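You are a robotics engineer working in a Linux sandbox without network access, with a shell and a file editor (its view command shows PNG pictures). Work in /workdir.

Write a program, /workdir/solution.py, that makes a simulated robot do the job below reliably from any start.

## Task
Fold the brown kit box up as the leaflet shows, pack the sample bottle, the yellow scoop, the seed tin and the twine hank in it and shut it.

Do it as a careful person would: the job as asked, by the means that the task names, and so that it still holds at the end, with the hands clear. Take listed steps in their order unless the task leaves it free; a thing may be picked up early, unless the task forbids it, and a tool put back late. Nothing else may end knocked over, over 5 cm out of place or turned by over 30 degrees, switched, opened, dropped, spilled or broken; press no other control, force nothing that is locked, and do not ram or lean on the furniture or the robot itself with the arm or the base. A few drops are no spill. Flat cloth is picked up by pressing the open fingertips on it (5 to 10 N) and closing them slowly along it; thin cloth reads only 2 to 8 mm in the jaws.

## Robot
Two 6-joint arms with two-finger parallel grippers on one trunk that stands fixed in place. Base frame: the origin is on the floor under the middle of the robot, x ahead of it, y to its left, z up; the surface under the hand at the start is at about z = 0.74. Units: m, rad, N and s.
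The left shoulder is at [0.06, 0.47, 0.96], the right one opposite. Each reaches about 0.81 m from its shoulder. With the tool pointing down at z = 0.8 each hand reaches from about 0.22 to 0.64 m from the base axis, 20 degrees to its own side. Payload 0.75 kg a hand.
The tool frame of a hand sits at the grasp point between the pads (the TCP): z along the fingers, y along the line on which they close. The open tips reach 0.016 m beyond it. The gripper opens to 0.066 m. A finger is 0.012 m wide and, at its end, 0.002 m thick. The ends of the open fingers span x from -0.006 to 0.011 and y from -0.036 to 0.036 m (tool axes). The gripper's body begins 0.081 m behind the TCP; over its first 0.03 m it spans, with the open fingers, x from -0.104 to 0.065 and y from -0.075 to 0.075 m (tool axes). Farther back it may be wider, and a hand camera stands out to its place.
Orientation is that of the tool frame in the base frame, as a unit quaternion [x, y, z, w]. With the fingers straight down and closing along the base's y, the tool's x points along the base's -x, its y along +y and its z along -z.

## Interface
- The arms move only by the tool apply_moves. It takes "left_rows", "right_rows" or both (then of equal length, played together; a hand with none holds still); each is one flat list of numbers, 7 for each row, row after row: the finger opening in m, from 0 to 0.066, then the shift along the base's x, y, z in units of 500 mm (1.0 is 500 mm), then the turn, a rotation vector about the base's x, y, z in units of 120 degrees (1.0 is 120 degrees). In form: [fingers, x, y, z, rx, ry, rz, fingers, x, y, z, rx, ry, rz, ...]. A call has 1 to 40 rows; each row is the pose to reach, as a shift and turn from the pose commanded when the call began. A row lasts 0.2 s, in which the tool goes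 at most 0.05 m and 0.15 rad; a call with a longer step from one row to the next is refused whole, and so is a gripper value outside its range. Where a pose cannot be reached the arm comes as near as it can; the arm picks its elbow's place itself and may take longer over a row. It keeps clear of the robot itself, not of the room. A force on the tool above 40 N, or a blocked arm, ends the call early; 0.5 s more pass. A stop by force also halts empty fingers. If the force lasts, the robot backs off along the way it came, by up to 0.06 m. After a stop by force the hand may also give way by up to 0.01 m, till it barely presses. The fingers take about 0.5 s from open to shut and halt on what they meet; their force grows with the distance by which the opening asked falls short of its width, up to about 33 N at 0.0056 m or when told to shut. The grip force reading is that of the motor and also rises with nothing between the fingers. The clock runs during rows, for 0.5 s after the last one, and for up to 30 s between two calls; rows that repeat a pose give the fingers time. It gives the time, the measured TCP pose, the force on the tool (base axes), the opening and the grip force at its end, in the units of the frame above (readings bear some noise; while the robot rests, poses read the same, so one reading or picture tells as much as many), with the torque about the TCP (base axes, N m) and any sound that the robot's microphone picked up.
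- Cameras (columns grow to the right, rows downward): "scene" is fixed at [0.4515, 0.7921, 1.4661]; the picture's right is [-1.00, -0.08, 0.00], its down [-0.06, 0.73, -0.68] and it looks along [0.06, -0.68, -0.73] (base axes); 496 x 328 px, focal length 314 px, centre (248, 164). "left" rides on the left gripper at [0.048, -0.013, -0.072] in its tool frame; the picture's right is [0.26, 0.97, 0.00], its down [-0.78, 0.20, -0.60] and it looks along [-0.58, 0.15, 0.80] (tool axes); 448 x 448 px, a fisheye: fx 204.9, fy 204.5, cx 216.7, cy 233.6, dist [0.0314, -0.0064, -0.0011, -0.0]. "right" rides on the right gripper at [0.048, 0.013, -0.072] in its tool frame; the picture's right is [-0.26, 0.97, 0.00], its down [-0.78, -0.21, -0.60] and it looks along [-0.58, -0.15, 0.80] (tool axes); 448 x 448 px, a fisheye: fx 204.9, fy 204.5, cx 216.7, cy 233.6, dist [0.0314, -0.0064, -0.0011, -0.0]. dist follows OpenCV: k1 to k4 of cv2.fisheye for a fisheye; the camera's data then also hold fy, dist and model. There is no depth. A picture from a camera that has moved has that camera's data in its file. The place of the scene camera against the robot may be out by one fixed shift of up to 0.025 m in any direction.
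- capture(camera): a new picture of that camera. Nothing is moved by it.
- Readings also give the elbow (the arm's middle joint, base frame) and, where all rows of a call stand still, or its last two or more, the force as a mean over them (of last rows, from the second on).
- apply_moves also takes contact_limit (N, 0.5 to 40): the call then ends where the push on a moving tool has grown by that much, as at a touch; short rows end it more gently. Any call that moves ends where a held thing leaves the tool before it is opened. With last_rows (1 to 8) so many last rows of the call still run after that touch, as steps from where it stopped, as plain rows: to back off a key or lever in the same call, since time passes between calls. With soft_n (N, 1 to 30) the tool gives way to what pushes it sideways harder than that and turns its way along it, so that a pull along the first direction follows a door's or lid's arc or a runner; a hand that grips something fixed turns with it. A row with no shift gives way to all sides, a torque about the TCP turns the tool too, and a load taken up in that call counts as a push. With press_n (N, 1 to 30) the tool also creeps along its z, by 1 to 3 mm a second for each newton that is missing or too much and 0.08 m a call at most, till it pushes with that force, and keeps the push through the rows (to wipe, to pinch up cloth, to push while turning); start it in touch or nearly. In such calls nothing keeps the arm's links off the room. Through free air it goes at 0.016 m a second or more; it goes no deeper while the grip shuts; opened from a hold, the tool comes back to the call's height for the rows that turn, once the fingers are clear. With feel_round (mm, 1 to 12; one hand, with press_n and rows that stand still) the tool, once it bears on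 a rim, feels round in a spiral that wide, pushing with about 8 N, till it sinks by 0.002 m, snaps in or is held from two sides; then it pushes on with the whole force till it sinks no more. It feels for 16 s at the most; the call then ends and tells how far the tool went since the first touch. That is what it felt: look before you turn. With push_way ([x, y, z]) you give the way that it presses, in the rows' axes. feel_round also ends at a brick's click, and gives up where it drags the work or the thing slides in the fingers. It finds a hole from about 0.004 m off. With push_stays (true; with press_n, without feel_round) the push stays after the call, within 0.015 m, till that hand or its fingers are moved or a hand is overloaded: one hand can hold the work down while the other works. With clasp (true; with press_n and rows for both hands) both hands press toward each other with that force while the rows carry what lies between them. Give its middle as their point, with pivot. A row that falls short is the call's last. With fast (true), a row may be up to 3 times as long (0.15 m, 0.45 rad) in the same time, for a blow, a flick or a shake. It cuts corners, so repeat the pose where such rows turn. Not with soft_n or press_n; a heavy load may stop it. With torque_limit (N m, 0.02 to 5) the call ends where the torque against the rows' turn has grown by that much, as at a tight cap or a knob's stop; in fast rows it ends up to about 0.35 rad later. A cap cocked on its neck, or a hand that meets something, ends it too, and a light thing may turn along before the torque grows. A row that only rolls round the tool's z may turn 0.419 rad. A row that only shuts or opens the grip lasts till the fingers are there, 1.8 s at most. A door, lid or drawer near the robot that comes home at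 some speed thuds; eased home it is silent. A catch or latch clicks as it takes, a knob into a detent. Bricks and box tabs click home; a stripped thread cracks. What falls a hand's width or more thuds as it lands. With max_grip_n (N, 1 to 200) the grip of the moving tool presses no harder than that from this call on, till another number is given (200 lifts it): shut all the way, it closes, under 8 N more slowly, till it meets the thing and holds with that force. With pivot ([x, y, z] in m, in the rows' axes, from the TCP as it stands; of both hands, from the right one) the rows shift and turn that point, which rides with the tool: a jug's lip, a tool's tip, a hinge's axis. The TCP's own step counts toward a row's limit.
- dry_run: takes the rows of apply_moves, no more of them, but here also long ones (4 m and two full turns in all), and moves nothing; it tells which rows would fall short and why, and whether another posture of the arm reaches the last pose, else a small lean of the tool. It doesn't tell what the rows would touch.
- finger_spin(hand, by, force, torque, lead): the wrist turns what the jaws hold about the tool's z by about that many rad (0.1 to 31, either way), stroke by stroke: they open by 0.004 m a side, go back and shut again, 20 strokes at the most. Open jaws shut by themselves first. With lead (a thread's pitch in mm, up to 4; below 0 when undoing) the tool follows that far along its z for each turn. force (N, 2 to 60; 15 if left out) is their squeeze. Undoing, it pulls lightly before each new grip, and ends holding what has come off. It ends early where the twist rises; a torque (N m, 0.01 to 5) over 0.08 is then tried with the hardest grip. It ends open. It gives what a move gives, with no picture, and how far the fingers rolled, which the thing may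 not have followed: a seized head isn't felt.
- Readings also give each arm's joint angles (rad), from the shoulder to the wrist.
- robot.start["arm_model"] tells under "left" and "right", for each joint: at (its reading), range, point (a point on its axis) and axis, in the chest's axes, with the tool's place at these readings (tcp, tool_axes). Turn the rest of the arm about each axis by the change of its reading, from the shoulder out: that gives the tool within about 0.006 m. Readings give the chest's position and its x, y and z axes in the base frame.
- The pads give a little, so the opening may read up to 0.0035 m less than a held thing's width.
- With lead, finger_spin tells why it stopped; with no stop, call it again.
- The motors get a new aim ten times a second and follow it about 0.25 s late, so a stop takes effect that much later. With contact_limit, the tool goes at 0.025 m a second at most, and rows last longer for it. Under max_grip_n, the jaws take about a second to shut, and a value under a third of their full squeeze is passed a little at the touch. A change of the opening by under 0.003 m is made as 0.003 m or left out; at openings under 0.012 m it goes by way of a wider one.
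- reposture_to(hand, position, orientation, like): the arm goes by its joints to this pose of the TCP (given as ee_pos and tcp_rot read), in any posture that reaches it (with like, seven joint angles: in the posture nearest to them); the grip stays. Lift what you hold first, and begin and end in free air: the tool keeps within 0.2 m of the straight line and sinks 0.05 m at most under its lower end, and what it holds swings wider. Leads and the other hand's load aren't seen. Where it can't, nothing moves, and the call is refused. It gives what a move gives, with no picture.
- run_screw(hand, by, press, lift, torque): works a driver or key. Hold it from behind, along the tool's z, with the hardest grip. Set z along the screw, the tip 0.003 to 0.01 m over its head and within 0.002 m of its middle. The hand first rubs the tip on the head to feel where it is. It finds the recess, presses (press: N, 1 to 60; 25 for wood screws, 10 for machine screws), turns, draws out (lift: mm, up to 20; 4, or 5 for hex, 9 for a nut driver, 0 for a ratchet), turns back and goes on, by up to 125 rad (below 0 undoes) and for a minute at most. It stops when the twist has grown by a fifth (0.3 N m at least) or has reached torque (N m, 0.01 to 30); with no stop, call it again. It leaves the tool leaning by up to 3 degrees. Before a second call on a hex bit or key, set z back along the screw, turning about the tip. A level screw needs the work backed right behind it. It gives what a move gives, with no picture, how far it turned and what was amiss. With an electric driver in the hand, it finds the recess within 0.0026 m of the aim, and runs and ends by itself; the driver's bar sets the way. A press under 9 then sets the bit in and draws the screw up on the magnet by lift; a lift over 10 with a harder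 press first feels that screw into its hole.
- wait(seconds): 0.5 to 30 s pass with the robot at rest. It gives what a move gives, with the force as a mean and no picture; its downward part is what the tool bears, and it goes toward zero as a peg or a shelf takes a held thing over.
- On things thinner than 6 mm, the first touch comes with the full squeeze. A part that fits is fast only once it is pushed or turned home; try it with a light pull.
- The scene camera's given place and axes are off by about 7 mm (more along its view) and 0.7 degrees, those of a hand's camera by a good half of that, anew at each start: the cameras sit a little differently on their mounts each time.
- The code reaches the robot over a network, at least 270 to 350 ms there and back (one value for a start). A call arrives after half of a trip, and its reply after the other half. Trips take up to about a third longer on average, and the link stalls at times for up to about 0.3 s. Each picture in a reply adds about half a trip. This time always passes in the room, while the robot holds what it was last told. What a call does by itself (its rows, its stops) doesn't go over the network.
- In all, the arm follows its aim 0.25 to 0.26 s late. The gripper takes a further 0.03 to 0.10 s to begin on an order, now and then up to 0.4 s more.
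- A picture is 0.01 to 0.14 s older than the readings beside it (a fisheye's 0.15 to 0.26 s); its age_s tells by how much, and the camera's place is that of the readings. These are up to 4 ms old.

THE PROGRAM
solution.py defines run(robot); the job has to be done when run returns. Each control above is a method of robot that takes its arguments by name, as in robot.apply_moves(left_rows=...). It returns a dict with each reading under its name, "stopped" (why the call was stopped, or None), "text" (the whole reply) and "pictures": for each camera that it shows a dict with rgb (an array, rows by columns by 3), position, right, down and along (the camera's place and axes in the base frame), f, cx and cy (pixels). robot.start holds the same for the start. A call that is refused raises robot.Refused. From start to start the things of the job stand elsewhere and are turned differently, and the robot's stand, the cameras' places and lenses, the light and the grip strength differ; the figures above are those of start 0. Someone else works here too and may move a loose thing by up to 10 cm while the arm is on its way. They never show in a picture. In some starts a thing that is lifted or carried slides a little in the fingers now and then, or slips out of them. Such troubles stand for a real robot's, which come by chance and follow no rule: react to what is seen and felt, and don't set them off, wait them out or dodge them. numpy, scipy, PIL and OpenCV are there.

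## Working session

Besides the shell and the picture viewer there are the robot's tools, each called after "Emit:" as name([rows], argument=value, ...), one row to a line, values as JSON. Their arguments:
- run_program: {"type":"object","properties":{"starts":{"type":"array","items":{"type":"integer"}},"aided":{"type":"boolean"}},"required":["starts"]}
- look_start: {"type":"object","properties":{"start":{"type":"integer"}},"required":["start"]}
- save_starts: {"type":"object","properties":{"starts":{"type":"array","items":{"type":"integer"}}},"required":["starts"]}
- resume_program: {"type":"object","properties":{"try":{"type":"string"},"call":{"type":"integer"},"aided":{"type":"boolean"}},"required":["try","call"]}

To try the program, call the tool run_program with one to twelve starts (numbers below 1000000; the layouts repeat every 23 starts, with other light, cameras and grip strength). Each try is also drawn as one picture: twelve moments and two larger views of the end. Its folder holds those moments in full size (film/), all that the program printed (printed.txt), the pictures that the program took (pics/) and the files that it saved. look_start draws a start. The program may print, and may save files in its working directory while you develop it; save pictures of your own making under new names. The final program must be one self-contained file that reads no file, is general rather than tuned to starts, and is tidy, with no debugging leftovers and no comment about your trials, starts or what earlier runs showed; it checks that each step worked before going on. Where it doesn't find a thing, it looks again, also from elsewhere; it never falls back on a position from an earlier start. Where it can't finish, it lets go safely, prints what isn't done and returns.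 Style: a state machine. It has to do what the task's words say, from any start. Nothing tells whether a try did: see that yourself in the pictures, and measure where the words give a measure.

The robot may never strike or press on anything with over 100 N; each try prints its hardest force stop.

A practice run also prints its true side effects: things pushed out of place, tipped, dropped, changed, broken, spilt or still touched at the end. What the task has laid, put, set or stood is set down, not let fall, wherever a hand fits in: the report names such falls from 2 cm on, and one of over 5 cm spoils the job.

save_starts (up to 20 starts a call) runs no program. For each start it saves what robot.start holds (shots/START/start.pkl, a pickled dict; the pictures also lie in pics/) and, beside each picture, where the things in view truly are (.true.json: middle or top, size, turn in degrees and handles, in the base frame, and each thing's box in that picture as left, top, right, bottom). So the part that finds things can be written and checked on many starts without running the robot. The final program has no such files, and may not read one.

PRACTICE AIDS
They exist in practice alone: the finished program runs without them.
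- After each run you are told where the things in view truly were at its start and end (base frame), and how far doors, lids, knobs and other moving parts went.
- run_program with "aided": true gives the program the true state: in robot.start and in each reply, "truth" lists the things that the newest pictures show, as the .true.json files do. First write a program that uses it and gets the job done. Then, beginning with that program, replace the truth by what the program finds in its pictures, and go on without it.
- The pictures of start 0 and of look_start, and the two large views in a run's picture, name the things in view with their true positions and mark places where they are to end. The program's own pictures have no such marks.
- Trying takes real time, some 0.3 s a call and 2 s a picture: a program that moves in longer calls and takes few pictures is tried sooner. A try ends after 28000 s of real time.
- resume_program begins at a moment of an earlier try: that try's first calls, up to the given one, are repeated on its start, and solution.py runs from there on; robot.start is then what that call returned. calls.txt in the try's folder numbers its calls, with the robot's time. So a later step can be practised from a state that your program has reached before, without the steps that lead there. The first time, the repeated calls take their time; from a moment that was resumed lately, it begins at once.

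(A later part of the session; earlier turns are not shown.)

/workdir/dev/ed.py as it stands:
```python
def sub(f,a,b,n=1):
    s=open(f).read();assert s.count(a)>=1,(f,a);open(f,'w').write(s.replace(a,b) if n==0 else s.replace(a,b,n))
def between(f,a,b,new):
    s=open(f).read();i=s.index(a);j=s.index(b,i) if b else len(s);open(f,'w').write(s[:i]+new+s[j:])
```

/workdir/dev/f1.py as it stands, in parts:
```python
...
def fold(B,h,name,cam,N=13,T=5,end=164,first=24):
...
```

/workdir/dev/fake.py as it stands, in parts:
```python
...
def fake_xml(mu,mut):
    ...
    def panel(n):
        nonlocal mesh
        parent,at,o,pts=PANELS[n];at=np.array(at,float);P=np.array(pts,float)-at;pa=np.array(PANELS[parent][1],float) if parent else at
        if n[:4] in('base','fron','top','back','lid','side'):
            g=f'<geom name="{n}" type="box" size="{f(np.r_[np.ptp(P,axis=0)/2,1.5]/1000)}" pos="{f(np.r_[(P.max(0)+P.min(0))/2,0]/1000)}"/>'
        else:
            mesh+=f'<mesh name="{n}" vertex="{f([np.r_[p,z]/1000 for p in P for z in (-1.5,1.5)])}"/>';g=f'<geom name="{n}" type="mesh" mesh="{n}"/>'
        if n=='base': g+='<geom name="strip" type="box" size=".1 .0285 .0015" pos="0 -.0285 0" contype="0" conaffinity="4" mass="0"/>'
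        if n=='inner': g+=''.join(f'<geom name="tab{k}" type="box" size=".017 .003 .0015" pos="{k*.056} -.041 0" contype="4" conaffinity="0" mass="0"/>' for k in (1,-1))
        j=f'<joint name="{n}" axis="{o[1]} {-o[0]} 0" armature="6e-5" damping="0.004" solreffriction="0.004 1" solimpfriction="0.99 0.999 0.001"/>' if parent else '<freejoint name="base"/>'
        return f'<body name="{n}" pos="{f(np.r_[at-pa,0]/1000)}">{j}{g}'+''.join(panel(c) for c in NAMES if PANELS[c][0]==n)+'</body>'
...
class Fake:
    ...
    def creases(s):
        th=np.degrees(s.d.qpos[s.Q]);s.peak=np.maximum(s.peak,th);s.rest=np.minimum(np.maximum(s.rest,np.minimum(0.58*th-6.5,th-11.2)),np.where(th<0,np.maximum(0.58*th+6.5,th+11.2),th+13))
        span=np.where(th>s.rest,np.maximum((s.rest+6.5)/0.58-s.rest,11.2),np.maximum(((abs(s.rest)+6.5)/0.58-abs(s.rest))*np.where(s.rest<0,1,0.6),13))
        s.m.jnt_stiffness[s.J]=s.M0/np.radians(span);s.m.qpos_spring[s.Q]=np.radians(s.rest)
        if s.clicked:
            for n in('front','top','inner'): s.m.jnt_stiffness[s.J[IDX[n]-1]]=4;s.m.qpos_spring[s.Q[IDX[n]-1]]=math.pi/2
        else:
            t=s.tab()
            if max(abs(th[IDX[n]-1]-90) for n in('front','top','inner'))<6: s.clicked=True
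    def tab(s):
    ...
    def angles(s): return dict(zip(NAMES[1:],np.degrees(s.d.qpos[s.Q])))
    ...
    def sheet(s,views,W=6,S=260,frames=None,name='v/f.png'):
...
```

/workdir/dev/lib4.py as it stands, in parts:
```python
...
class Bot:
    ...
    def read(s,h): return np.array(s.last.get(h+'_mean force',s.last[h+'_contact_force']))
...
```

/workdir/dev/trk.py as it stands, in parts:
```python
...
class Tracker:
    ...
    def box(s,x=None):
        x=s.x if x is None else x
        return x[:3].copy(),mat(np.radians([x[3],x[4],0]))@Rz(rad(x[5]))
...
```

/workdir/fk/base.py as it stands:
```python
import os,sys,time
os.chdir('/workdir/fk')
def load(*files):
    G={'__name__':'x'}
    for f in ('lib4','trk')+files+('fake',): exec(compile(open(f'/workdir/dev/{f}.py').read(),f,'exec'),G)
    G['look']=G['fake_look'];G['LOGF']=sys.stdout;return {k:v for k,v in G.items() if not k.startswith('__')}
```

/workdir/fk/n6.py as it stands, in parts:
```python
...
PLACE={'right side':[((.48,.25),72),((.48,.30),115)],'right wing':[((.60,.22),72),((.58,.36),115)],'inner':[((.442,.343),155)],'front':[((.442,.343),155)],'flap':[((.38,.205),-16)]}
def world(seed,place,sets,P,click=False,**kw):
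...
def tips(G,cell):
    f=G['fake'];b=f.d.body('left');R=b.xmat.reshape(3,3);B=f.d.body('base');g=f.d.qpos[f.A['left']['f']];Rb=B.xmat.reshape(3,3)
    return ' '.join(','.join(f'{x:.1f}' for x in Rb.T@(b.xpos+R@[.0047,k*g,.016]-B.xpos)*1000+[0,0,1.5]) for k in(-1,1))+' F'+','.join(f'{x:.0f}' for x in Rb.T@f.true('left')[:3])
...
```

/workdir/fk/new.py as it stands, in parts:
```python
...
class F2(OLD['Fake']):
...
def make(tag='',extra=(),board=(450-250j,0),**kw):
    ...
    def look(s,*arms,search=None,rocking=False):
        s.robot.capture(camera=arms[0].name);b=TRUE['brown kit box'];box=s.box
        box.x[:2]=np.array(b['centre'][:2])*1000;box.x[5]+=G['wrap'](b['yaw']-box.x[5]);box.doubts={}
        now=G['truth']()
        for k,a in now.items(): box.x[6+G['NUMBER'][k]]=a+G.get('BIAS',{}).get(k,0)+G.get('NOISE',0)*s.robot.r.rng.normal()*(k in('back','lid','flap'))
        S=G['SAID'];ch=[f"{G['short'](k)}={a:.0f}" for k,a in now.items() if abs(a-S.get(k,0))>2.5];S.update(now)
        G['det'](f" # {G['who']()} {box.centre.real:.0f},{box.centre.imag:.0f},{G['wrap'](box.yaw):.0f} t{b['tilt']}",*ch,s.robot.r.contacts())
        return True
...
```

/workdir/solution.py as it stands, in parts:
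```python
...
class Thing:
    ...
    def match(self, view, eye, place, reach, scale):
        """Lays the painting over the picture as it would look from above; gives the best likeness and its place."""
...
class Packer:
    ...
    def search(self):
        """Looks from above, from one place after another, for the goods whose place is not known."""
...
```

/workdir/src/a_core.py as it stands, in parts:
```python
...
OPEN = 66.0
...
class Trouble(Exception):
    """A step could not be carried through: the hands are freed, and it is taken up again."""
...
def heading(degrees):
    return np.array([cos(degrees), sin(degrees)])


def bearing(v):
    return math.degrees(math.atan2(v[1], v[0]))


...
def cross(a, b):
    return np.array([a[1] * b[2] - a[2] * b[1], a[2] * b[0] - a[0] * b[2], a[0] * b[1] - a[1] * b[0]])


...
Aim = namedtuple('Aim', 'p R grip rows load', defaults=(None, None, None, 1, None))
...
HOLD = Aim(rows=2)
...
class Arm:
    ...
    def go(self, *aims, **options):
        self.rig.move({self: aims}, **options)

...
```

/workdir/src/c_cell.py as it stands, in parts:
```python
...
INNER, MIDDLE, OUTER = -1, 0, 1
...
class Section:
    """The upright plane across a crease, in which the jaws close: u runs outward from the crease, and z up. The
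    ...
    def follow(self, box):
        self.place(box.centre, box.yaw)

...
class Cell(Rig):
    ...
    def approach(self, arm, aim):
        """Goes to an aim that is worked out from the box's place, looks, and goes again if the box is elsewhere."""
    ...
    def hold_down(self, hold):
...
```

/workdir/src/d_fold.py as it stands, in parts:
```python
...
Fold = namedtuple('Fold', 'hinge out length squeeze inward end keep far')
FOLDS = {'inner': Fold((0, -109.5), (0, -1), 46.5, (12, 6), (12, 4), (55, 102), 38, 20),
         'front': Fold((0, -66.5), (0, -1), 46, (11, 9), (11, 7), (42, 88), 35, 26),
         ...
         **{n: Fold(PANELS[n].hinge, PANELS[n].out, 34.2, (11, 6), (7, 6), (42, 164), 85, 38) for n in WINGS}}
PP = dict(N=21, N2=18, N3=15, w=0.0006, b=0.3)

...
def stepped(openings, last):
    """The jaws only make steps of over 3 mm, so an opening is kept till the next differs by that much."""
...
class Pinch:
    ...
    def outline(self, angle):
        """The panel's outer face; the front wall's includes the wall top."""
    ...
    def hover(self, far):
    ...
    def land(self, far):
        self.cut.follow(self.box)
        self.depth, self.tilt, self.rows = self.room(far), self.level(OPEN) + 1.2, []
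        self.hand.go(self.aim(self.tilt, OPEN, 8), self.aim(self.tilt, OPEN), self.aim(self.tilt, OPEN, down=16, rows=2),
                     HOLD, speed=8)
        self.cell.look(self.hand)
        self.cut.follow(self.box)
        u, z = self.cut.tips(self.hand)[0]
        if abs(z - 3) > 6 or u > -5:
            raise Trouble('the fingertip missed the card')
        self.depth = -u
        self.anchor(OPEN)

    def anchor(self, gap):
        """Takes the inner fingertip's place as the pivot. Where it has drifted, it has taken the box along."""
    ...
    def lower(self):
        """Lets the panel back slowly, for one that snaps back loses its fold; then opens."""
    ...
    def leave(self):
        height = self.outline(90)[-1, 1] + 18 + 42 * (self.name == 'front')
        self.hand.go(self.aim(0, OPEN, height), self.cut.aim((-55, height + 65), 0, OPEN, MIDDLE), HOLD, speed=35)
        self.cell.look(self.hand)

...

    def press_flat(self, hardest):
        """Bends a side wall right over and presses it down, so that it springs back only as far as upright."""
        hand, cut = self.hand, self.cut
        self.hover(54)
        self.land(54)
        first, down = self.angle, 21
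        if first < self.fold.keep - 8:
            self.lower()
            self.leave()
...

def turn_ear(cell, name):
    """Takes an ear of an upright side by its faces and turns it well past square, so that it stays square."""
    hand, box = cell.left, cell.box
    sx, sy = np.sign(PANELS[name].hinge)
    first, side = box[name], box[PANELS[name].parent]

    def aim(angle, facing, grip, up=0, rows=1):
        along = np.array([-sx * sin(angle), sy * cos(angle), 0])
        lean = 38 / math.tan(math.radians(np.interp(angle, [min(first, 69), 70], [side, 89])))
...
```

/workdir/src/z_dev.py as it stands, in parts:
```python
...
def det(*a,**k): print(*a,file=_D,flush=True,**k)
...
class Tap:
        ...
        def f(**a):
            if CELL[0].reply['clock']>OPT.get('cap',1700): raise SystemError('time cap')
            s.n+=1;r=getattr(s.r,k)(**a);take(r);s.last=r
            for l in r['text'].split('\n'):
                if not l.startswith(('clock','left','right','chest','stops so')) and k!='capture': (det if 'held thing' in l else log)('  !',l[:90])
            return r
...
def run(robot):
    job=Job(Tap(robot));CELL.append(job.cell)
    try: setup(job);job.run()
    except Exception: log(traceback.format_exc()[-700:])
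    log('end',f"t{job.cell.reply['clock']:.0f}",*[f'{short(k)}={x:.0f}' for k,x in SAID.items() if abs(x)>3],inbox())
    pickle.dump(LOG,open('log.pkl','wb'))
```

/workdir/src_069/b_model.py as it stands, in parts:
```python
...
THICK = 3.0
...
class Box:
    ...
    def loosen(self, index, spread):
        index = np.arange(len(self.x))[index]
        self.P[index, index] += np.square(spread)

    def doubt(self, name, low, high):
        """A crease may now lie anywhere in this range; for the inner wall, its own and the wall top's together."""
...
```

```bash
cd /workdir/fk && python n9.py "one((dict(side=89,TI=(34,41),show=1),1))" 2>&1 | cut -c1-200 | sed -n '14,32p'; python n9.py "one((dict(side=89,TI=(46,0),show=1),1))" 2>&1 | cut -c1-200 | sed -n '14,25p'
```

```text
   c15 trim l -1,-37,97 -2,-70,41 e3 F11/5 g66.0/66/0 f83 t34 i41 s90 f89 front-Lf1:7 
   c16 sweep l -1,-51,70 -2,-70,37 e2 F10/6 g38.3/38/1 f86 t34 i41 s90 f90 front-Lf1:7 
   c17 sweep l 0,-30,44 1,-67,33 e4 F17/-1 g38.3/39/1 f90 t48 i55 s90 f90 front-Lf1:3 inner-Lf-1:3 
   c18 trim l 1,-30,44 1,-67,33 e3 F17/-2 g38.2/39/1 f90 t49 i55 s90 f90 front-Lf1:2 inner-Lf-1:3 
   c19 sweep l 1,-39,26 1,-69,25 e1 F11/5 g30.3/29/4 f86 t64 i75 s90 f90 front-Lf1:5 inner-Lf-1:7 
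   c20 trim l 1,-39,26 1,-69,25 e1 F11/5 g30.3/29/4 f86 t64 i75 s90 f90 front-Lf1:5 inner-Lf-1:7 
   c21 sweep l 1,-59,20 1,-67,20 e2 F13/12 g8.7/0/29 f90 t64 i117 s90 f90 front-fearR:1 front-fearL:1 front-Lf1:27 inner-fearR:7 inner-fearL:7 inner-Lf-1:30 
   c22 seat l -0,-55,19 0,-121,19 e4 F18/3 g66.0/66/0 f89 t62 i110 s90 f90 inner-fearR:5 inner-fearL:5 inner-Lf-1:9 
   c23 seat l -2,-51,18 50,-65,56 e3 F18/4 g66.0/66/0 f89 t62 i109 s90 f90 inner-fearR:5 inner-fearL:6 inner-Lf-1:10 
   c24 seat l -3,-51,18 50,-63,56 e3 F18/4 g66.0/66/0 f89 t62 i109 s90 f90 inner-fearR:5 inner-fearL:5 inner-Lf-1:10 
   c25 seat l -4,-51,19 53,-64,49 e4 F19/9 g66.0/66/0 f88 t63 i107 s90 f90 top-Lf1:15 inner-fearR:6 inner-fearL:6 inner-Lf-1:10 
   c26 seat l -4,-51,19 53,-64,49 e4 F28/23 g66.0/66/0 f88 t67 i104 s90 f90 top-Lf1:26 inner-fearR:6 inner-fearL:6 inner-Lf1:1 inner-Lf-1:9 
  ! stopped in row 3: the force on the tool passed its limit
  ! stopped in row 2: the force on the tool passed its limit
   c28 press_again r -16,246,6 14,246,6 e0 F7/-6 g30.0/30/0 f87 t58 i96 s90 f90 inner-fearR:2 inner-fearL:3 inner-Lf-1:5
   c28 seat l -5,-47,20 52,-60,49 e0 F8/-2 g65.6/66/0 f87 t58 i96 s90 f90 inner-fearR:2 inner-fearL:3 inner-Lf-1:5
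   c29 seat l -3,-34,79 57,-46,102 e5 F16/-4 g66.0/66/0 f46 t33 i61 s90 f89 
   c30 roll l -3,-34,87 57,-46,110 e5 F8/-8 g66.0/66/0 f46 t33 i61 s90 f89 
   c32 roll l 0,-18,104 0,-84,104 e6 F15/-3 g66.0/66/0 f47 t34 i61 s90 f89 
   c15 trim l -2,-37,97 -2,-70,41 e3 F11/5 g66.0/66/0 f83 t46 i0 s90 f89 front-Lf1:7 
   c16 sweep l -2,-51,70 -2,-70,37 e2 F10/6 g38.3/38/1 f86 t46 i0 s90 f90 front-Lf1:7 
   c17 sweep l 0,-32,46 0,-68,35 e1 F16/2 g37.6/39/0 f90 t84 i9 s90 f90 front-fearR:2 front-fearL:2 top-fearL:4 inner-Lf-1:8 
   c18 trim l 0,-32,46 0,-68,35 e1 F16/2 g37.8/39/0 f90 t84 i9 s90 f90 front-fearR:2 front-fearL:2 top-fearL:3 inner-Lf-1:8 
   c19 sweep l 1,-37,28 1,-67,28 e3 F14/13 g30.2/29/4 f90 t92 i37 s90 f90 front-Lf1:4 top-fearR:5 top-fearL:5 inner-Lf-1:10 
   c20 trim l 0,-37,28 1,-67,28 e3 F15/15 g30.2/29/4 f90 t92 i37 s90 f90 front-Lf1:3 top-fearR:5 top-fearL:5 inner-Lf-1:11 
   c21 sweep l 0,-50,21 0,-68,22 e5 F22/21 g17.9/0/30 f90 t88 i72 s90 f90 strip-tab1:11 strip-tab-1:11 front-Lf1:25 inner-Lf-1:39 
   c22 squeeze_home l -1,-38,2.8 -0,-69,3.7 e2 F15/13 g31.6/27/15 f87 t76 i70 s90 f90 base-Lf-1:19 front-Lf1:16 inner-Lf-1:15 
   c23 squeeze_home l -1,-38,2.8 -1,-68,4.3 e10 F18/9 g30.1/0/30 f89 t67 i79 s90 f90 base-Lf-1:36 front-Lf1:25 inner-Lf-1:24 
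   c24 roll l -0,-30,23 -0,-80,25 e2 F8/-8 g50.4/50/1 f65 t47 i40 s90 f89 front-Lf1:3 
   c25 roll l -1,-19,111 -1,-85,111 e1 F8/-8 g66.0/66/0 f47 t47 i40 s90 f89 
 # roll 442,343,155 t0 I=40 lfe=89 flap-Rf1:10 flap-Rf-1:10
```

```bash
cd /workdir && awk '/c30[5-9] |c3[12][0-9] |c33[0-3] /' runs/067_start2/det.txt | cut -c1-140; echo; awk '/c39[6-9] |c4[012][0-9] /' runs/067_start13/det.txt | cut -c1-140 | tail -22; grep -n "^roll\|^press_ridge\|heard" runs/069_start1/out.txt runs/069_start0/out.txt | cut -c1-150
```

```text
   c306 sweep l 1,-43,102 1,-109,102 e3 F6/6 g65.9/66/0
   c308 sweep l 1,-44,24 1,-110,24 e1 F5/4 g65.9/66/0
   c309 sweep l 1,-1,35 1,-67,35 e4 F14/-5 g66.0/66/0
   c311 trim l 1,-1,36 1,-67,35 e3 F11/-7 g66.0/66/0
   c312 sweep l -0,-37,94 -0,-71,38 e1 F11/5 g66.0/66/0
   c314 trim l 1,-35,94 0,-68,37 e2 F6/4 g66.0/66/0
   c315 sweep l 1,-49,72 1,-68,39 e2 F12/6 g38.2/38/0
   c316 sweep l 2,-31,46 2,-67,35 e3 F12/3 g37.9/39/0
   c318 trim l 5,-33,45 4,-70,35 e2 F11/2 g38.2/39/0
   c319 sweep l 3,-40,28 3,-70,28 e2 F19/19 g29.6/29/3
   c321 trim l -1,-50,21 -1,-80,21 e6 F12/11 g30.4/29/4
   c322 sweep l -1,-67,14 -1,-80,15 e5 F10/7 g13.0/0/14
   c323 seat l -3,-72,13 -2,-138,13 e5 F15/-0 g66.0/66/0
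   c324 seat l -7,-64,12 41,-76,56 e2 F17/1 g66.0/66/0
   c325 seat l -8,-64,13 40,-74,56 e2 F14/1 g66.0/66/0
   c326 seat l -9,-65,11 47,-74,45 e3 F16/6 g66.0/66/0
   c327 seat l -9,-65,9 46,-74,43 e3 F28/25 g66.0/66/0
   c329 press_again r -10,232,7 19,233,8 e1 F20/18 g29.9/30/1
   c329 seat l -10,-64,9 46,-73,43 e0 F10/4 g66.0/66/0
   c330 seat l -17,-37,82 44,-49,103 e11 F16/-3 g66.0/66/0
   c331 roll l -18,-37,107 43,-49,128 e11 F8/-8 g66.0/66/0
   c333 roll l -3,-28,104 -3,-94,104 e6 F7/-6 g66.0/66/0
roll  c305 t625+59 F=89(-7) T=81(-26) I=98(+16) rs=89 ls=89 lfe=90 rfe=103(-19) 

   c403 sweep l 1,-34,93 1,-68,36 e3 F13/7 g66.0/66/0
   c405 trim l 3,-34,94 3,-67,37 e2 F13/4 g66.0/66/0
   c406 sweep l 2,-49,71 2,-68,37 e1 F14/6 g38.6/38/0
   c407 sweep l 3,-38,55 2,-74,45 e12 F17/12 g38.2/39/0
   c409 trim l -2,-35,53 -3,-72,43 e7 F13/9 g38.8/39/0
   c410 sweep l 2,-43,20 2,-72,20 e8 F12/9 g28.6/29/4
   c412 trim l 5,-45,18 4,-74,18 e10 F9/5 g28.7/29/4
   c413 sweep l 5,-54,17 4,-74,17 e7 F17/16 g19.7/0/30
   c414 squeeze_home l 2,-48,6 1,-74,7 e5 F32/32 g26.5/27/4
   c415 squeeze_home l 1,-66,6 0,-74,7 e4 F12/10 g8.8/0/10
   c416 roll l 1,-45,25 0,-95,29 e0 F10/-8 g50.0/50/0
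   c417 roll l 2,-24,105 1,-90,105 e5 F11/-5 g66.0/66/0
roll  c396 t796+48 F=90 T=75(-22) rs=88(-5) ls=88(-7) lfe=90 I=104(-5) rfe=90 
   c419 sweep l -1,-8,103 -1,-74,103 e3 F7/5 g66.0/66/0
   c421 sweep l 1,-9,37 0,-75,38 e2 F7/6 g66.0/66/0
   c422 sweep l 1,1,36 0,-65,36 e5 F7/-0 g66.0/66/0
   c424 trim l 2,1,36 1,-65,36 e5 F7/-0 g66.0/66/0
   c425 sweep l 2,-34,94 2,-67,37 e3 F12/5 g66.0/66/0
   c427 trim l 2,-34,94 2,-67,37 e3 F9/4 g66.0/66/0
   c428 sweep l 1,-47,71 1,-67,38 e3 F13/6 g38.2/38/2
   c429 sweep l 4,-28,43 4,-65,32 e5 F22/-4 g38.9/39/4
roll  c418 t843+54 T=80(-34) I=98(+16) 
runs/069_start1/out.txt:58:roll  c441 t822+42 F=52(-7) T=14(+41) I=73(-36) 
runs/069_start1/out.txt:59:roll  c462 t863+36 F=15(-5) I=91(-24) 
runs/069_start1/out.txt:61:roll  c491 t924+49 F=14 T=9(-20) I=73(+18) 
runs/069_start1/out.txt:64:roll  c523 t996+4 TROUBLE stopped in row 4 (left hand): the force on the tool 
runs/069_start1/out.txt:68:roll  c530 t1008+51 F=53 T=32(-12) rs=88 ls=87 
runs/069_start1/out.txt:70:roll  c554 t1059+50 
runs/069_start1/out.txt:71:  ! heard: click, click
runs/069_start1/out.txt:73:roll  c579 t1109+50 F=89 T=80 I=99 rfe=90 ls=87 lfe=90 
runs/069_start0/out.txt:47:roll  c805 t1344+48 F=25(+16) I=59(-11) TROUBLE the box does not show where it should
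```

```bash
cd /workdir/fk && cat > t1.py <<'E'
from new import *
import math
for e1,e2 in ((-25,-25),(-35,-35),(-50,-50),(-40,0)):
  G=make('i',c=(0.47,0.3),yaw=0,sets=dict(sideR=86,fearR=e1,bearR=e2),M=1.3);f=G['fake'];j=f.m.joint('sideR');v=j.dofadr[0]
  out=[]
  for goal in np.arange(90,190,0.5):
    for k in range(2):
        th=f.angles()['sideR'];P=max(0,(goal-th)*1.5);b=f.d.body('sideR');R=b.xmat.reshape(3,3)
        p=b.xpos+R@[.038,0,0];F=R[:,2]*P;f.d.xfrc_applied[b.id]=np.r_[F,np.cross(p-b.xipos,F)];f.d.xfrc_applied[f.m.body('base').id,:3]=[-F[0],0,-5];f.m.dof_damping[v]=0.2;f.run(0.02)
    a=f.angles()
    if goal%4==0 and goal>135: out.append(f"{a['sideR']:.0f}/{a['bearR']:.0f}/{P:.0f}")
  print(e1,e2,*out)
E
python t1.py; cat ../runs/045*/out.txt | tail -25 | cut -c1-200
```

```text
-25 -25 133/-25/5 136/-27/7 138/-29/9 141/-32/11 143/-37/14 146/-45/16 149/-56/16 156/-75/13 161/-88/12 163/-90/14 164/-90/18 166/-90/22 167/-90/25 168/-90/29
-35 -35 133/-35/5 136/-37/6 139/-40/8 142/-44/9 145/-51/11 149/-60/12 152/-69/12 156/-79/12 161/-88/12 163/-90/14 164/-90/18 166/-90/22 168/-90/25 169/-90/29
-50 -50 134/-50/4 137/-51/5 140/-54/6 144/-59/7 147/-65/8 151/-72/8 154/-79/9 158/-85/10 161/-90/11 162/-90/14 164/-90/18 165/-90/22 167/-90/25 169/-90/29
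-40 0 132/-2/6 135/-4/8 137/-6/10 140/-8/13 142/-10/16 143/-12/19 146/-16/22 148/-22/24 152/-38/24 163/-90/14 164/-90/18 165/-90/22 167/-90/26 169/-90/30
box 452,370,1 155 t0 
 d40 135 [[-37.5, -2.8], [-19.9, 15.5]] 10:1,-0,9 g 25.4 2.3 box 456,371,0 155 t0 siR=135.9 feR=-3.3 beR=-3.3 
 150 P10 [[-48.3, 5.4], [-24.4, 16.0]] 12:1,1,14 g 26.2 5.3 box 456,370,0 155 t0 siR=141.7 feR=-10.7 beR=-10.9 
 150 P14 [[-49.4, 5.1], [-25.7, 15.5]] 16:11,2,14 g 25.9 3.3 box 457,370,0 155 t0 siR=143.2 feR=-14.9 beR=-15.2 
 155 P18 [[-52.5, 5.8], [-27.3, 14.6]] 22:11,1,25 g 26.7 6.1 box 457,370,0 155 t0 siR=147.1 feR=-23.4 beR=-23.7 
 161 P22 [[-54.8, 7.9], [-28.8, 13.8]] 31:5,1,34 g 26.7 6.2 box 457,370,0 155 t0 siR=151.1 feR=-35.8 beR=-36.3 
  ! row 5 (left hand): the force on the tool passed its limit a 6
 168 P26 [[-54.5, 11.0], [-29.6, 14.1]] 11:10,1,7 g 25.1 1.1 box 457,370,0 155 t0 siR=154.6 feR=-54.3 beR=-54.8 
sideR a30 = box 471,363,1 154 t0 siR=90.4 feR=-25.8 beR=-26.0 siL=74.5 in 31s
                                                                              ~~~~~~^^^^^^^^^^^^^^
  File "solution.py", line 360, in crease
    return Crease(*B.frame(),at,out,cam)
  File "solution.py", line 190, in __init__
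    s.o=c+Rb@np.array([at[0],at[1],0])/1000;s.ex=Rb@np.array([out[0],out[1],0.]);s.xt=Rb@np.array([cam[0],cam[1],0.])
                                                                                                   ~~~^^^
TypeError: 'NoneType' object is not subscriptable
```

```bash
cd /workdir && cp -r src src_071 && cat dev/ed.py && grep -n -A22 "def doubt" src/b_model.py && grep -n -A12 "def lock\|def loosen\|def moved" src/b_model.py | head -50
```

```text
def sub(f,a,b,n=1):
    s=open(f).read();assert s.count(a)>=1,(f,a);open(f,'w').write(s.replace(a,b) if n==0 else s.replace(a,b,n))
def between(f,a,b,new):
    s=open(f).read();i=s.index(a);j=s.index(b,i) if b else len(s);open(f,'w').write(s[:i]+new+s[j:])
225:    def doubt(self, name, low, high):
226-        """A crease may now lie anywhere in this range; for the inner wall, its own and the wall top's together."""
227-        angles = np.arange(low, high + 2, 3.5)
228-        if name != 'inner':
229-            self.doubts[name] = [{name: a} for a in angles]
230-            return
231-        top, inner = self['top'], self['inner']
232-        self.doubts[name] = [{'top': top + part * (a - top - inner), 'inner': inner + (1 - part) * (a - top - inner)}
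233-                             for a in angles for part in (0, 1)]
234-
235-    def lock(self, angles):
236-        """These creases are held by other panels from now on."""
237-        for name, angle in angles.items():
238-            self.assume(6 + NUMBER[name], angle, 0.5)
239-            self.loose[NUMBER[name]] = False
240-
241-    def moved(self, centre, yaw, spread):
242-        self.x[[0, 1, 5]] = centre.real, centre.imag, yaw
243-        self.loosen([0, 1, 5], [spread, spread, spread / 2])
244-
245-    def errors(self, arm, x):
246-        own = x[self.ARMS[arm.name]]
247-        return np.radians(own[:6]), own[6:9], turned(np.radians(own[9:]))
221:    def loosen(self, index, spread):
222-        index = np.arange(len(self.x))[index]
223-        self.P[index, index] += np.square(spread)
224-
225-    def doubt(self, name, low, high):
226-        """A crease may now lie anywhere in this range; for the inner wall, its own and the wall top's together."""
227-        angles = np.arange(low, high + 2, 3.5)
228-        if name != 'inner':
229-            self.doubts[name] = [{name: a} for a in angles]
230-            return
231-        top, inner = self['top'], self['inner']
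232-        self.doubts[name] = [{'top': top + part * (a - top - inner), 'inner': inner + (1 - part) * (a - top - inner)}
233-                             for a in angles for part in (0, 1)]
--
235:    def lock(self, angles):
236-        """These creases are held by other panels from now on."""
237-        for name, angle in angles.items():
238-            self.assume(6 + NUMBER[name], angle, 0.5)
239-            self.loose[NUMBER[name]] = False
240-
241:    def moved(self, centre, yaw, spread):
242-        self.x[[0, 1, 5]] = centre.real, centre.imag, yaw
243-        self.loosen([0, 1, 5], [spread, spread, spread / 2])
244-
245-    def errors(self, arm, x):
246-        own = x[self.ARMS[arm.name]]
247-        return np.radians(own[:6]), own[6:9], turned(np.radians(own[9:]))
248-
249-    def eye(self, view, x):
250-        """The camera's place and axes in the base frame."""
251-        error, shift, twist = self.errors(view.arm, x)
252-        p, R = view.arm.forward(view.q + error)
253-        return p + shift + twist @ R @ view.lever, twist @ R @ view.axes
```

```bash
cd /workdir && cat > /tmp/e.py <<'E'
import sys;sys.path.insert(0,'dev')
from ed import *
f='src/d_fold.py'
between(f,"    def press_flat(self, hardest):","def turn_ear",'''    def splay_ears(self):
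        """Bends a side's ears outward by opening the jaws against them: straight, they would stand on the card when
        the side is bent right over."""
        def aim(y, z, gap, **how):
            cut = Section((self.fold.hinge[0], y), self.fold.out, self.cut.facing, self.box.centre, self.box.yaw)
            return cut.aim((-22, z), 20, gap, **how)

        for end, y in (('front', -83), ('back', 83)):
            ear = self.name.replace('side', f'{end} ear')
            if self.box[ear] > -18:
                self.cell.approach(self.hand, lambda: aim(y, 45, 16))
                self.box.doubt(ear, -48, 0)
                self.box.doubt(self.name, self.angle - 10, 92)
                self.hand.go(aim(y, 45, 10), aim(y, 9, 10), aim(y, 3, 10, down=12, rows=2), aim(y, 3, PP['wide'], down=12, rows=6),
                             Aim(), aim(y, 3, 22, down=10, rows=6), aim(y, 8, 16), aim(y, 45, 16), HOLD)
                self.cell.look(self.hand)

    def press_flat(self, peak):
        """Bends a side wall right over and presses it down to this angle, so that it springs back only till upright."""
        hand, cut = self.hand, self.cut
        self.splay_ears()
        self.hover(54)
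        self.land(54)
        first = self.angle
        rows = [self.row(a, min(self.tilt + (a - first + 3) * 0.9, 46)) for a in np.linspace(first - 3, 135, 12)]

        def pressed(angle):
            tip = heading(angle) * 37 + heading(angle - 90) * 1.5 + [self.depth, -2.6]
            return self.Row(angle, bearing(tip), np.linalg.norm(tip))

        def press(angles, down):
            rows = [pressed(a) for a in angles]
            grips = stepped([row.gap - 1.5 for row in rows[::-1]], 99)[::-1]
            hand.go(*(self.aim(row.tilt, row.gap, grip=grip, down=min(down, 14 + row.angle - 135), inward=2.5, bear=0.5)
                      for row, grip in zip(rows, grips)), HOLD)
            self.rows += rows

        with suppress(Stopped):
            for part in (rows[:6], rows[6:]):
                grips = stepped([row.gap - 1.5 for row in part], hand.aim.grip)
                hand.go(*(self.aim(row.tilt, row.gap, grip=grip, down=14, inward=2.5) for row, grip in zip(part, grips)))
                self.rows += part
                self.anchor(part[-1].gap)
            press(np.linspace(138, peak, 8), 23)
            if cut.tips(hand)[0][1] > THICK + 1.5 and np.linalg.norm(hand.force) < 33:
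                press([peak], 23 + 36 - np.linalg.norm(hand.force))
        self.lower()
        for ear in ('front ear', 'back ear'):
            self.box.doubt(self.name.replace('side', ear), -55, -10)
        self.leave()

    def curl(self):
        """Creases the narrow wall top rather than the inner wall that hangs on it. The outer finger scoops the inner
        wall up as far as it has been bent before; then the hand rolls with the jaws still, which draws on the edge."""
        hand, cut, gap = self.hand, self.cut, PP['gap']

        def beyond(z):
            cut.follow(self.box)
            return cut.aim((self.outline(self.angle)[-1, 0] + 5, z), -20, gap, OUTER)

        self.cell.approach(hand, lambda: beyond(55))
        self.depth = PP['depth']
        edge = np.array([gap - self.depth, 40])
        hand.go(beyond(55), beyond(6), cut.aim(edge - heading(70) * 36, -20, gap, OUTER, inward=5, down=2, rows=7),
                self.aim(0, gap, inward=5, down=4, rows=4), self.aim(0, gap, inward=5, down=15, rows=2), HOLD)
        self.cell.look(hand)
        cut.follow(self.box)
        self.depth = -cut.tips(hand)[0][0]
        if not 12 < self.depth < 38:
            raise Trouble('the fingertip missed the front wall')
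        self.anchor(gap)
        self.rows = [self.row(PP['end'], 50)]
        gap = self.rows[0].gap
        tilts = np.linspace(0, 50, 15)
        hand.go(*(self.aim(tilt, gap, grip=gap - 1.5, down=16, inward=5) for tilt in (0, 0, *tilts)), HOLD)
        self.anchor(gap)
        hand.go(*(self.aim(tilt, gap, grip=gap - 1.5, down=10, inward=2.5) for tilt in tilts[::-2]),
                self.aim(0, min(OPEN, self.depth + 40), down=6, rows=6), self.aim(0, OPEN, 8, rows=2))
        self.box.doubts['inner'] = [{'top': top, 'inner': inner} for top in np.arange(14, 62, 3.5) for inner in (2, 18)]
        self.box.loosen([0, 1, 5], [4, 4, 2])
        self.leave()


''')
sub(f,"PP = dict(","PP = dict(wide=54, gap=44, depth=23, end=102, ")
sub(f,"(12, 6), (12, 4), (55, 102), 38, 20)","(12, 9), (12, 8), (55, 60), 16, 20)")
sub(f,"""            self.cell.look(self.hand)
        self.leave()""","""            self.cell.look(self.hand)
            if self.angle > self.fold.keep + 3:
                break
        self.leave()""")
f='dev/fake.py'
sub(f,'size=".017 .003 .0015" pos="{k*.056} -.041 0"','size=".017 .003 .0015" pos="{k*.056} -.0416 0"')
sub(f,"for n in('front','top','inner'))<6: s.clicked=True","for n in('front','top','inner'))<9: s.clicked=True")
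E
python /tmp/e.py; cat > fk/m1.py <<'E'
# press_flat / curl under random conditions
from n6 import *
def one(a):
    P,name,seed=a;out=[];r=np.random.default_rng(seed+5)
    with contextlib.redirect_stdout(io.StringIO()):
        if name=='inner': A=r.uniform(16,28);s=[0,1,.5][seed%3];sets=dict(side=89,fear=86,top=A*s,inner=A*(1-s))
        else: sets=dict(sideR=r.uniform(*P.get('start',(62,74))))
        G,job,cell=world(seed,PLACE[name][seed%len(PLACE[name])],sets,P,film=P.get('film',0));f=G['fake']
        G['WATCH']=['sideR','fearR','bearR'] if name!='inner' else ['front','top','inner']
        if P.get('trace'): f.trace=lambda f:cell.robot.n in P['trace'] and G['det']('      ',G['OPT']['more'](),tips(G,cell))
        try:
            if name=='inner': cell.hold_down(G['BY_FLAP']);G['Pinch'](cell,name).curl()
            else: G['Pinch'](cell,name).press_flat(P.get('peak',162))
        except G['Trouble'] as t: out.append('X'+str(t))
    if P.get('show'): print(open('det.txt').read())
    if P.get('film'): f.sheet(P['views'],8,190,[x for x in f.frames if P['t'][0]<float(x[0])<P['t'][1]])
    a=f.angles();pk=dict(zip(a,f.peak))
    return ''.join(out)+'/'.join(f'{a[k]:.0f}'+(f'^{pk[k]:.0f}' if 'ear' not in k else '') for k in G['WATCH'])+'!'*f.stops,f.top,f.d.time
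def study(sets,name,seeds=range(8)):
    with Pool(2) as pool:
        for P in sets:
            r=pool.map(one,[(P,name,s) for s in seeds],1)
            print(name,' '.join(x[0] for x in r),f'F{np.mean([x[1] for x in r]):.0f} t{np.mean([x[2] for x in r]):.0f}',P,flush=True)
if __name__=='__main__': exec(sys.argv[1])
E
cd fk; python m1.py "study([{}],'right side');study([{}],'inner',range(9))" 2>&1 | tail
```

```text
right side Xin row 2: the force on the tool passed its limit51^72/-1/-0! Xout of the left hand's reach131^131/-1/-2 Xin row 2: the force on the tool passed its limit54^70/-1/-0! Xout of the left hand's reach128^128/-0/-0 Xin row 2: the force on the tool passed its limit59^72/-1/-0! Xout of the left hand's reach131^131/-1/-1 Xin row 2: the force on the tool passed its limit53^64/-1/-0! Xout of the left hand's reach131^131/-1/-2 F38 t18 {}
inner -0^7/25^53/27^53 -0^6/48^91/0^11 -0^7/39^77/12^30 -0^7/28^58/23^49 -0^6/50^94/0^10 -0^4/37^73/14^33 -0^7/30^61/19^43 -0^7/48^90/0^10 -0^5/38^74/14^35 F31 t31 {}
```

```bash
cd /workdir/fk; python m1.py "one((dict(show=1,trace=[4]),'right side',1))" 2>&1 | cut -c1-200 | head -50;  python m1.py "one((dict(show=1,trace=[11,13]),'inner',0))" 2>&1 | cut -c1-200 | tail -58
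```

```text
 # world 480,300,115 t0 rs=68 
   c2 splay_ears l 81,-82,44 96,-82,50 e2 F8/3 g16.0/16/0 s68 f-0 b-0 
 # splay_ears 480,300,115 t0 
       s68 f-0 b-0  83.1,-82.8,44.8 92.5,-82.8,48.3 F0,0,0
       s68 f-0 b-0  80.8,-82.6,35.3 90.2,-82.6,38.7 F0,0,0
       s68 f-0 b-0  80.1,-83.3,17.7 89.5,-83.3,21.1 F0,0,0
       s68 f-0 b-0  80.9,-81.8,4.3 90.3,-81.9,7.7 F0,0,0
       s68 f-0 b-0 front-Lf-1:14 81.0,-81.7,3.6 89.6,-81.8,6.7 F1,5,14
       s68 f-0 b-0 front-Lf-1:13 80.9,-81.7,3.6 96.2,-81.8,9.3 F1,2,13
       s68 f-2 b-0 front-Lf-1:13 fearR-Lf1:1 80.7,-81.8,3.6 102.9,-81.9,11.8 F-0,1,12
       s60 f-8 b-0 front-Lf-1:13 fearR-Lf1:7 80.3,-81.8,3.6 107.3,-82.2,13.4 F-1,0,12
       s52 f-5 b-0 front-Lf-1:11 fearR-Lf1:5 76.4,-81.9,3.6 111.2,-82.6,16.2 F-3,-0,11
       s44 f-4 b-0 front-Lf-1:9 fearR-Lf1:4 75.2,-82.0,3.6 117.7,-83.2,19.0 F-3,-1,10
       s39 f-3 b-0 front-Lf-1:9 fearR-Lf1:3 74.6,-82.1,3.6 124.4,-83.5,21.6 F-4,-2,10
       s38 f-3 b-0 front-Lf-1:10 fearR-Lf1:3 74.6,-82.1,3.6 124.4,-83.5,21.6 F-2,-1,12
       s39 f-3 b-0 front-Lf-1:9 fearR-Lf1:2 76.3,-82.0,3.6 122.0,-83.1,20.1 F-1,-0,12
       s43 f-3 b-0 front-Lf-1:10 fearR-Lf1:2 77.0,-81.8,3.6 117.3,-82.8,18.2 F0,1,12
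       s48 f-3 b-0 front-Lf-1:12 77.5,-81.7,3.6 112.6,-82.6,16.4 F1,2,12
       s50 f-1 b-0 front-Lf-1:12 77.6,-81.7,3.6 107.5,-82.4,14.5 F2,2,12
       s50 f-1 b-0 front-Lf-1:13 77.7,-81.7,3.6 102.4,-82.3,12.7 F3,3,13
       s50 f-1 b-0 front-Lf-1:12 77.8,-81.6,3.6 97.4,-82.2,10.9 F3,3,12
       s50 f-1 b-0  76.1,-82.0,5.1 91.1,-82.4,10.6 F0,0,0
       s50 f-1 b-0  74.9,-82.3,16.7 89.9,-82.7,22.2 F0,0,0
       s50 f-1 b-0  74.1,-83.2,37.1 89.2,-83.6,42.6 F0,0,0
       s50 f-1 b-0  74.0,-83.4,45.6 89.0,-83.8,51.1 F0,0,0
       s50 f-1 b-0  74.0,-83.3,45.8 89.1,-83.7,51.3 F0,0,0
   c4 splay_ears l 79,-83,46 94,-83,51 e1 F7/-7 g16.0/16/0 s50 f-1 b-0 
 # splay_ears 480,304,116 t0 rs=50 
   c6 splay_ears l 79,83,45 94,83,51 e0 F6/5 g16.0/16/0 s50 f-0 b-0 
 # splay_ears 480,304,116 t0 
   c8 splay_ears l 79,83,45 94,83,51 e0 F9/-8 g16.0/16/0 s45 f-0 b-1 
 # splay_ears 480,305,116 t0 rs=46 
   c10 hover l 70,-0,46 136,-0,46 e0 F6/5 g66.0/66/0 s46 f-0 b-0 
 # hover 480,305,116 t0 
   c12 hover l 70,-0,8 136,-0,8 e0 F6/5 g66.0/66/0 s46 f-0 b-0 
   c13 land l 70,0,2.6 136,0,1.6 e0 F22/22 g65.9/66/0 s46 f-0 b-0 base-Lf-1:19
 # land 480,305,116 t0 base-Lf-1:19
   c15 press_flat l 70,1,4.1 112,0,35 e1 F24/18 g51.9/53/0 s86 f-0 b-0 base-Lf-1:15 sideR-Lf1:3
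   c16 press_flat l 74,2,4.6 89,2,20 e4 F32/20 g20.8/22/0 s131 f-1 b-2 base-fearR:8 base-bearR:9 base-Lf-1:13 front-fearR:5 back-bearR:6 sideR-Lf1:6
   c16 press l 70,0,4.6 84,0,20 e1 F32/20 g20.8/22/0 s131 f-1 b-2 base-fearR:8 base-bearR:9 base-Lf-1:13 front-fearR:5 back-bearR:6 sideR-Lf1:6
press_flat right side psi127 r377 c1 t0+26 rs=46 TROUBLE out of the left hand's reach

 # world 442,343,155 t0 I=26 rs=89 rfe=86 ls=89 lfe=86 
   c2 rise l 4,144,193 31,84,193 e0 F2/-1 g66.0/66/0 f0 t-0 i26 
   c4 hold_down r -204,596,194 -176,536,194 e0 F3/-1 g66.0/66/0 f0 t-0 i26 
   c6 hold_down r -16,247,45 14,247,45 e2 F5/4 g30.0/30/0 f0 t-0 i26 
 # hold_down 442,343,155 t0 
   c8 hold_down r -16,247,6 14,247,6 e1 F33/26 g30.0/30/0 f0 t-0 i26 
hold_down  c1 t0+11 
   c9 curl l 2,-115,69 2,-156,54 e3 F14/3 g44.0/44/0 f0 t-0 i26 
 # curl 442,343,155 t0 flap-Rf1:10 flap-Rf-1:11
       f0 t-0 i26  1.4,-115.6,71.5 1.9,-156.5,55.5 F0,0,0
       f0 t-0 i26  0.1,-116.4,63.4 0.5,-157.4,47.5 F0,0,0
       f0 t-0 i26  -1.2,-117.2,48.0 -0.8,-158.3,32.2 F0,0,0
       f0 t-0 i26  -1.5,-117.4,31.7 -1.0,-158.5,15.9 F0,0,0
       f0 t-0 i26  -1.8,-114.5,26.0 -1.3,-155.6,10.2 F0,0,0
       f0 t0 i26 inner-Lf1:3  -1.6,-106.8,23.7 -1.2,-148.0,7.7 F-0,-4,1
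       f0 t1 i29  -1.4,-104.5,24.4 -1.0,-146.0,8.5 F0,0,0
       f1 t3 i33  -1.1,-99.3,24.3 -0.7,-141.0,8.3 F0,0,0
       f3 t4 i37 inner-Lf1:5  -0.9,-94.1,24.2 -0.6,-135.9,8.3 F-0,-6,1
       f4 t6 i40 inner-Lf1:5  -0.7,-88.3,23.9 -0.4,-130.2,8.0 F-0,-6,1
       f6 t7 i44 inner-Lf1:6  -0.5,-82.3,23.0 -0.3,-124.2,6.7 F-0,-7,1
       f6 t8 i45 inner-Lf1:6  -0.5,-81.1,19.4 -0.2,-123.7,5.1 F-0,-7,1
       f6 t8 i45 inner-Lf1:6  -0.3,-83.0,14.5 -0.1,-126.8,4.1 F-1,-7,1
       f6 t8 i45 inner-Lf1:7  -0.2,-85.5,9.7 -0.1,-130.1,3.3 F-2,-7,1
       f6 t8 i45 front-Lf-1:11 inner-Lf1:4  -0.1,-88.2,5.4 0.0,-133.1,3.1 F2,-4,8
       f5 t10 i48 front-Lf-1:15 inner-Lf1:5  -0.1,-88.3,4.7 0.2,-133.1,3.8 F2,-5,12
       f5 t10 i48 front-Lf-1:16 inner-Lf1:5  -0.1,-88.3,4.6 0.2,-133.1,3.8 F1,-5,12
       f4 t10 i48 front-Lf-1:16 inner-Lf1:5  -0.1,-88.3,4.5 0.2,-133.1,3.7 F1,-5,12
       f4 t10 i48 front-Lf-1:16 inner-Lf1:5  -0.1,-88.3,4.5 0.2,-133.1,3.7 F1,-5,12
   c11 curl l -1,-87,3.4 -1,-132,3.3 e1 F17/13 g44.8/44/3 f4 t10 i48 front-Lf-1:16 inner-Lf1:5 
 # curl 442,343,155 t0 F=4 T=10 I=48 front-Lf-1:16 inner-Lf1:5 flap-Rf1:11 flap-Rf-1:11
       f2 t11 i52 front-Lf-1:9 inner-Lf1:8  -0.1,-88.8,3.9 0.3,-131.5,3.2 F-2,-6,10
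       f2 t11 i53 front-Lf-1:10 inner-Lf1:8  -0.0,-88.8,3.8 0.3,-131.4,3.2 F-2,-6,11
       f2 t11 i53 front-Lf-1:11 inner-Lf1:8  -0.0,-88.8,3.8 0.3,-131.4,3.1 F-2,-6,11
       f1 t15 i53 front-Lf-1:18 inner-Lf1:6  -0.1,-88.8,3.2 0.4,-130.8,4.0 F0,-5,15
       f2 t18 i53 front-Lf-1:19 inner-Lf1:6  -0.1,-88.8,3.8 0.4,-130.4,7.2 F0,-5,16
       f2 t22 i53 front-Lf-1:19 inner-Lf1:6  -0.1,-88.8,3.9 0.5,-130.0,10.0 F0,-5,16
       f2 t25 i53 front-Lf-1:19 inner-Lf1:6  -0.1,-88.7,4.0 0.5,-129.4,12.7 F1,-4,16
       f2 t29 i53 front-Lf-1:19 inner-Lf1:6  -0.1,-88.7,4.1 0.6,-128.7,15.4 F0,-4,16
       f2 t32 i53 front-Lf-1:18 inner-Lf1:6  -0.1,-88.7,4.1 0.6,-127.8,17.9 F0,-3,16
       f1 t36 i53 front-Lf-1:18 inner-Lf1:6  -0.1,-88.7,4.0 0.6,-126.7,20.2 F1,-3,16
       f1 t39 i53 front-Lf-1:17 inner-Lf1:6  -0.1,-88.7,4.0 0.6,-125.5,22.5 F1,-3,16
       f0 t42 i53 front-Lf-1:16 inner-Lf1:6  -0.1,-88.6,4.0 0.6,-124.2,24.8 F0,-3,16
       f0 t44 i53 front-Lf-1:16 inner-Lf1:6  -0.1,-88.6,4.1 0.6,-122.7,27.0 F0,-2,16
       f0 t47 i53 front-Lf-1:16 inner-Lf1:6  -0.1,-88.5,4.1 0.6,-121.0,29.2 F1,-2,16
       f0 t49 i53 front-Lf-1:15 inner-Lf1:6  -0.1,-88.5,4.2 0.5,-119.3,31.1 F-0,-2,15
       f0 t51 i53 front-Lf-1:14 inner-Lf1:6  -0.1,-88.4,4.3 0.5,-117.4,33.1 F-0,-2,15
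       f0 t53 i53 front-Lf-1:14 inner-Lf1:6  -0.2,-88.3,4.4 0.5,-115.4,34.9 F-0,-2,15
       f0 t53 i53 front-Lf-1:10 inner-Lf1:5  -0.1,-88.3,4.5 0.5,-114.8,35.7 F-1,-3,11
       f0 t53 i53 front-Lf-1:10 inner-Lf1:6  -0.1,-88.3,4.4 0.5,-114.8,35.8 F-1,-2,13
   c13 curl l -2,-83,3.0 -2,-110,34 e5 F22/19 g41.1/42/0 f0 t53 i53 front-Lf-1:11 inner-Lf1:6 
   c14 curl l -3,-84,8 -3,-149,9 e1 F9/-8 g65.7/66/0 f-0 t26 i27 
   c15 leave l -3,-18,132 -3,-84,132 e1 F16/-4 g65.7/66/0 f-0 t25 i27 
 # leave 442,343,155 t0 F=-0 T=25 I=26 flap-Rf1:11 flap-Rf-1:10
```

```bash
cd /workdir; python - <<'E'
import re,glob,numpy as np
for f in sorted(glob.glob('runs/069_start*/det.txt')):
    L=open(f).read().split('\n');looks=[];tips=[]
    for l in L:
        m=re.match(r' #\d+ (\w+) +(-?\d+),(-?\d+),(-?\d+) d(-?\d+),(-?\d+)',l)
        if m:
            v=list(map(int,m.groups()[1:]));looks.append((complex(v[0]-v[3],v[1]-v[4]),v[2]))
            if m.group(1)=='land': tips=[]
        m=re.match(r' +c\d+ press_flat l (\S+) (\S+) e\d+ F(\S+)',l)
        if m: a,b=[list(map(float,x.split(','))) for x in m.groups()[:2]];a,b=sorted([a,b],key=lambda p:abs(p[0]));tips.append(f'{abs(a[0])-101.5:.0f},{a[2]:.0f};{abs(b[0])-101.5:.0f},{b[2]:.0f};{m.group(3)}')
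        if l.startswith('press_flat'):
            d=(looks[-1][0]-looks[-2][0])/np.exp(1j*np.radians(looks[-1][1]))*(1 if 'right' in l else -1)
            print(f[14:16],l.split()[3],f'du={d.real:.0f}',*tips[2:6],re.search(r'[lr]s=\d+',l).group(0) if 's=' in l else '')
E
```

```text
0/ psi118 du=-27 -48,4;-26,26;16/15 -66,4;-34,13;8/8 -66,3;-34,12;33/29 -56,4;-34,27;16/12 ls=79
0/ psi120 du=-41 -52,3;-28,29;25/16 -70,8;-34,19;12/11 -72,6;-36,16;29/28 -70,6;-36,16;9/7 ls=85
0/ psi92 du=-16 -46,4;-24,26;17/16 -64,5;-32,13;15/13 -64,4;-32,13;33/31 -58,4;-36,27;19/14 rs=80
0/ psi93 du=-27 -56,5;-30,32;18/15 -74,10;-36,21;17/14 -78,8;-38,18;32/30 -76,8;-38,18;5/4 rs=86
1/ psi121 du=-41 -46,2;-26,24;15/14 -62,6;-28,15;14/12 -64,4;-30,13;32/28 -64,4;-32,14;6/6 ls=84
1/ psi92 du=-24 -52,3;-28,28;14/13 -66,12;-32,22;17/16 -68,10;-34,20;5/5 -60,4;-34,30;17/7 rs=84
2/ psi126 du=-45 -48,4;-26,26;15/14 -64,9;-30,19;15/15 -66,7;-30,17;5/5 -54,5;-30,28;17/5 ls=82
2/ psi92 du=-30 -46,6;-26,28;18/17 -66,10;-32,20;17/16 -68,8;-34,18;32/31 -68,6;-34,16;3/-1 rs=86
2/ psi88 du=-20 -54,3;-28,28;15/13 -74,8;-34,19;16/15 -76,6;-36,18;8/4 -66,3;-40,30;16/11 ls=85
4/ psi121 du=-45 -48,5;-26,27;16/13 -64,6;-32,15;10/9 -68,5;-34,14;32/27 -66,5;-34,14;6/5 ls=82
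4/ psi97 du=-39 -46,6;-24,28;16/15 -64,8;-32,17;13/12 -64,7;-32,16;7/5 -56,6;-32,29;14/6 rs=80
4/ psi100 du=-13 -52,6;-28,31;16/16 -72,13;-34,23;17/17 -72,12;-34,22;6/4 -58,6;-32,32;16/11 rs=85
5/ psi86 du=-37 -52,1;-28,26;13/13 -70,7;-34,17;13/11 -74,5;-36,15;28/26 -74,4;-34,15;5/5 ls=84
5/ psi134 du=-42 -46,3;-26,25;22/15 -62,4;-30,14;16/10 -64,2;-30,12;25/23 -64,3;-30,13;7/6 rs=83
6/ psi122 du=-43 -42,4;-24,23;25/18 -58,6;-26,14;14/13 -60,4;-28,13;32/30 -64,3;-22,15;7/7 ls=83
6/ psi96 du=-38 -48,5;-26,28;19/17 -68,6;-32,16;17/15 -70,5;-32,16;10/9 -54,11;-28,36;16/5 rs=82
6/ psi97 du=-35 -54,6;-28,31;14/13 -74,6;-36,17;17/12 -76,5;-36,16;36/31 -74,5;-36,16;3/3 
7/ psi108 du=-14 -44,4;-24,24;17/14 -60,4;-32,12;16/12 -60,3;-32,12;35/32 -54,4;-34,25;18/14 ls=78
7/ psi108 du=-45 -54,4;-30,30;14/14 -74,5;-36,16;10/9 -76,3;-38,14;34/30 -76,4;-36,15;6/6 ls=83
7/ psi98 du=-37 -46,6;-24,27;18/16 -62,8;-30,17;14/12 -64,8;-32,17;9/4 -56,6;-32,29;16/8 rs=80
7/ psi99 du=-42 -54,6;-30,33;19/18 -74,13;-36,24;15/14 -74,12;-38,22;6/6 -66,7;-38,34;18/7 rs=84
7/ psi85 du=-50 -54,3;-28,29;16/15 -76,4;-38,14;14/12 -76,3;-38,14;36/31 -76,4;-38,14;6/6 
8/ psi118 du=-44 -44,4;-24,24;20/18 -60,4;-30,12;11/9 -60,4;-30,12;6/6 -52,6;-30,27;20/7 ls=79
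8/ psi119 du=-43 -52,4;-28,28;20/15 -68,3;-34,13;16/9 -70,3;-34,13;6/6 -60,5;-32,31;21/6 
8/ psi92 du=-9 -50,5;-26,29;17/16 -72,7;-38,16;13/13 -74,5;-38,15;33/30 -62,5;-38,29;19/16 rs=83
```

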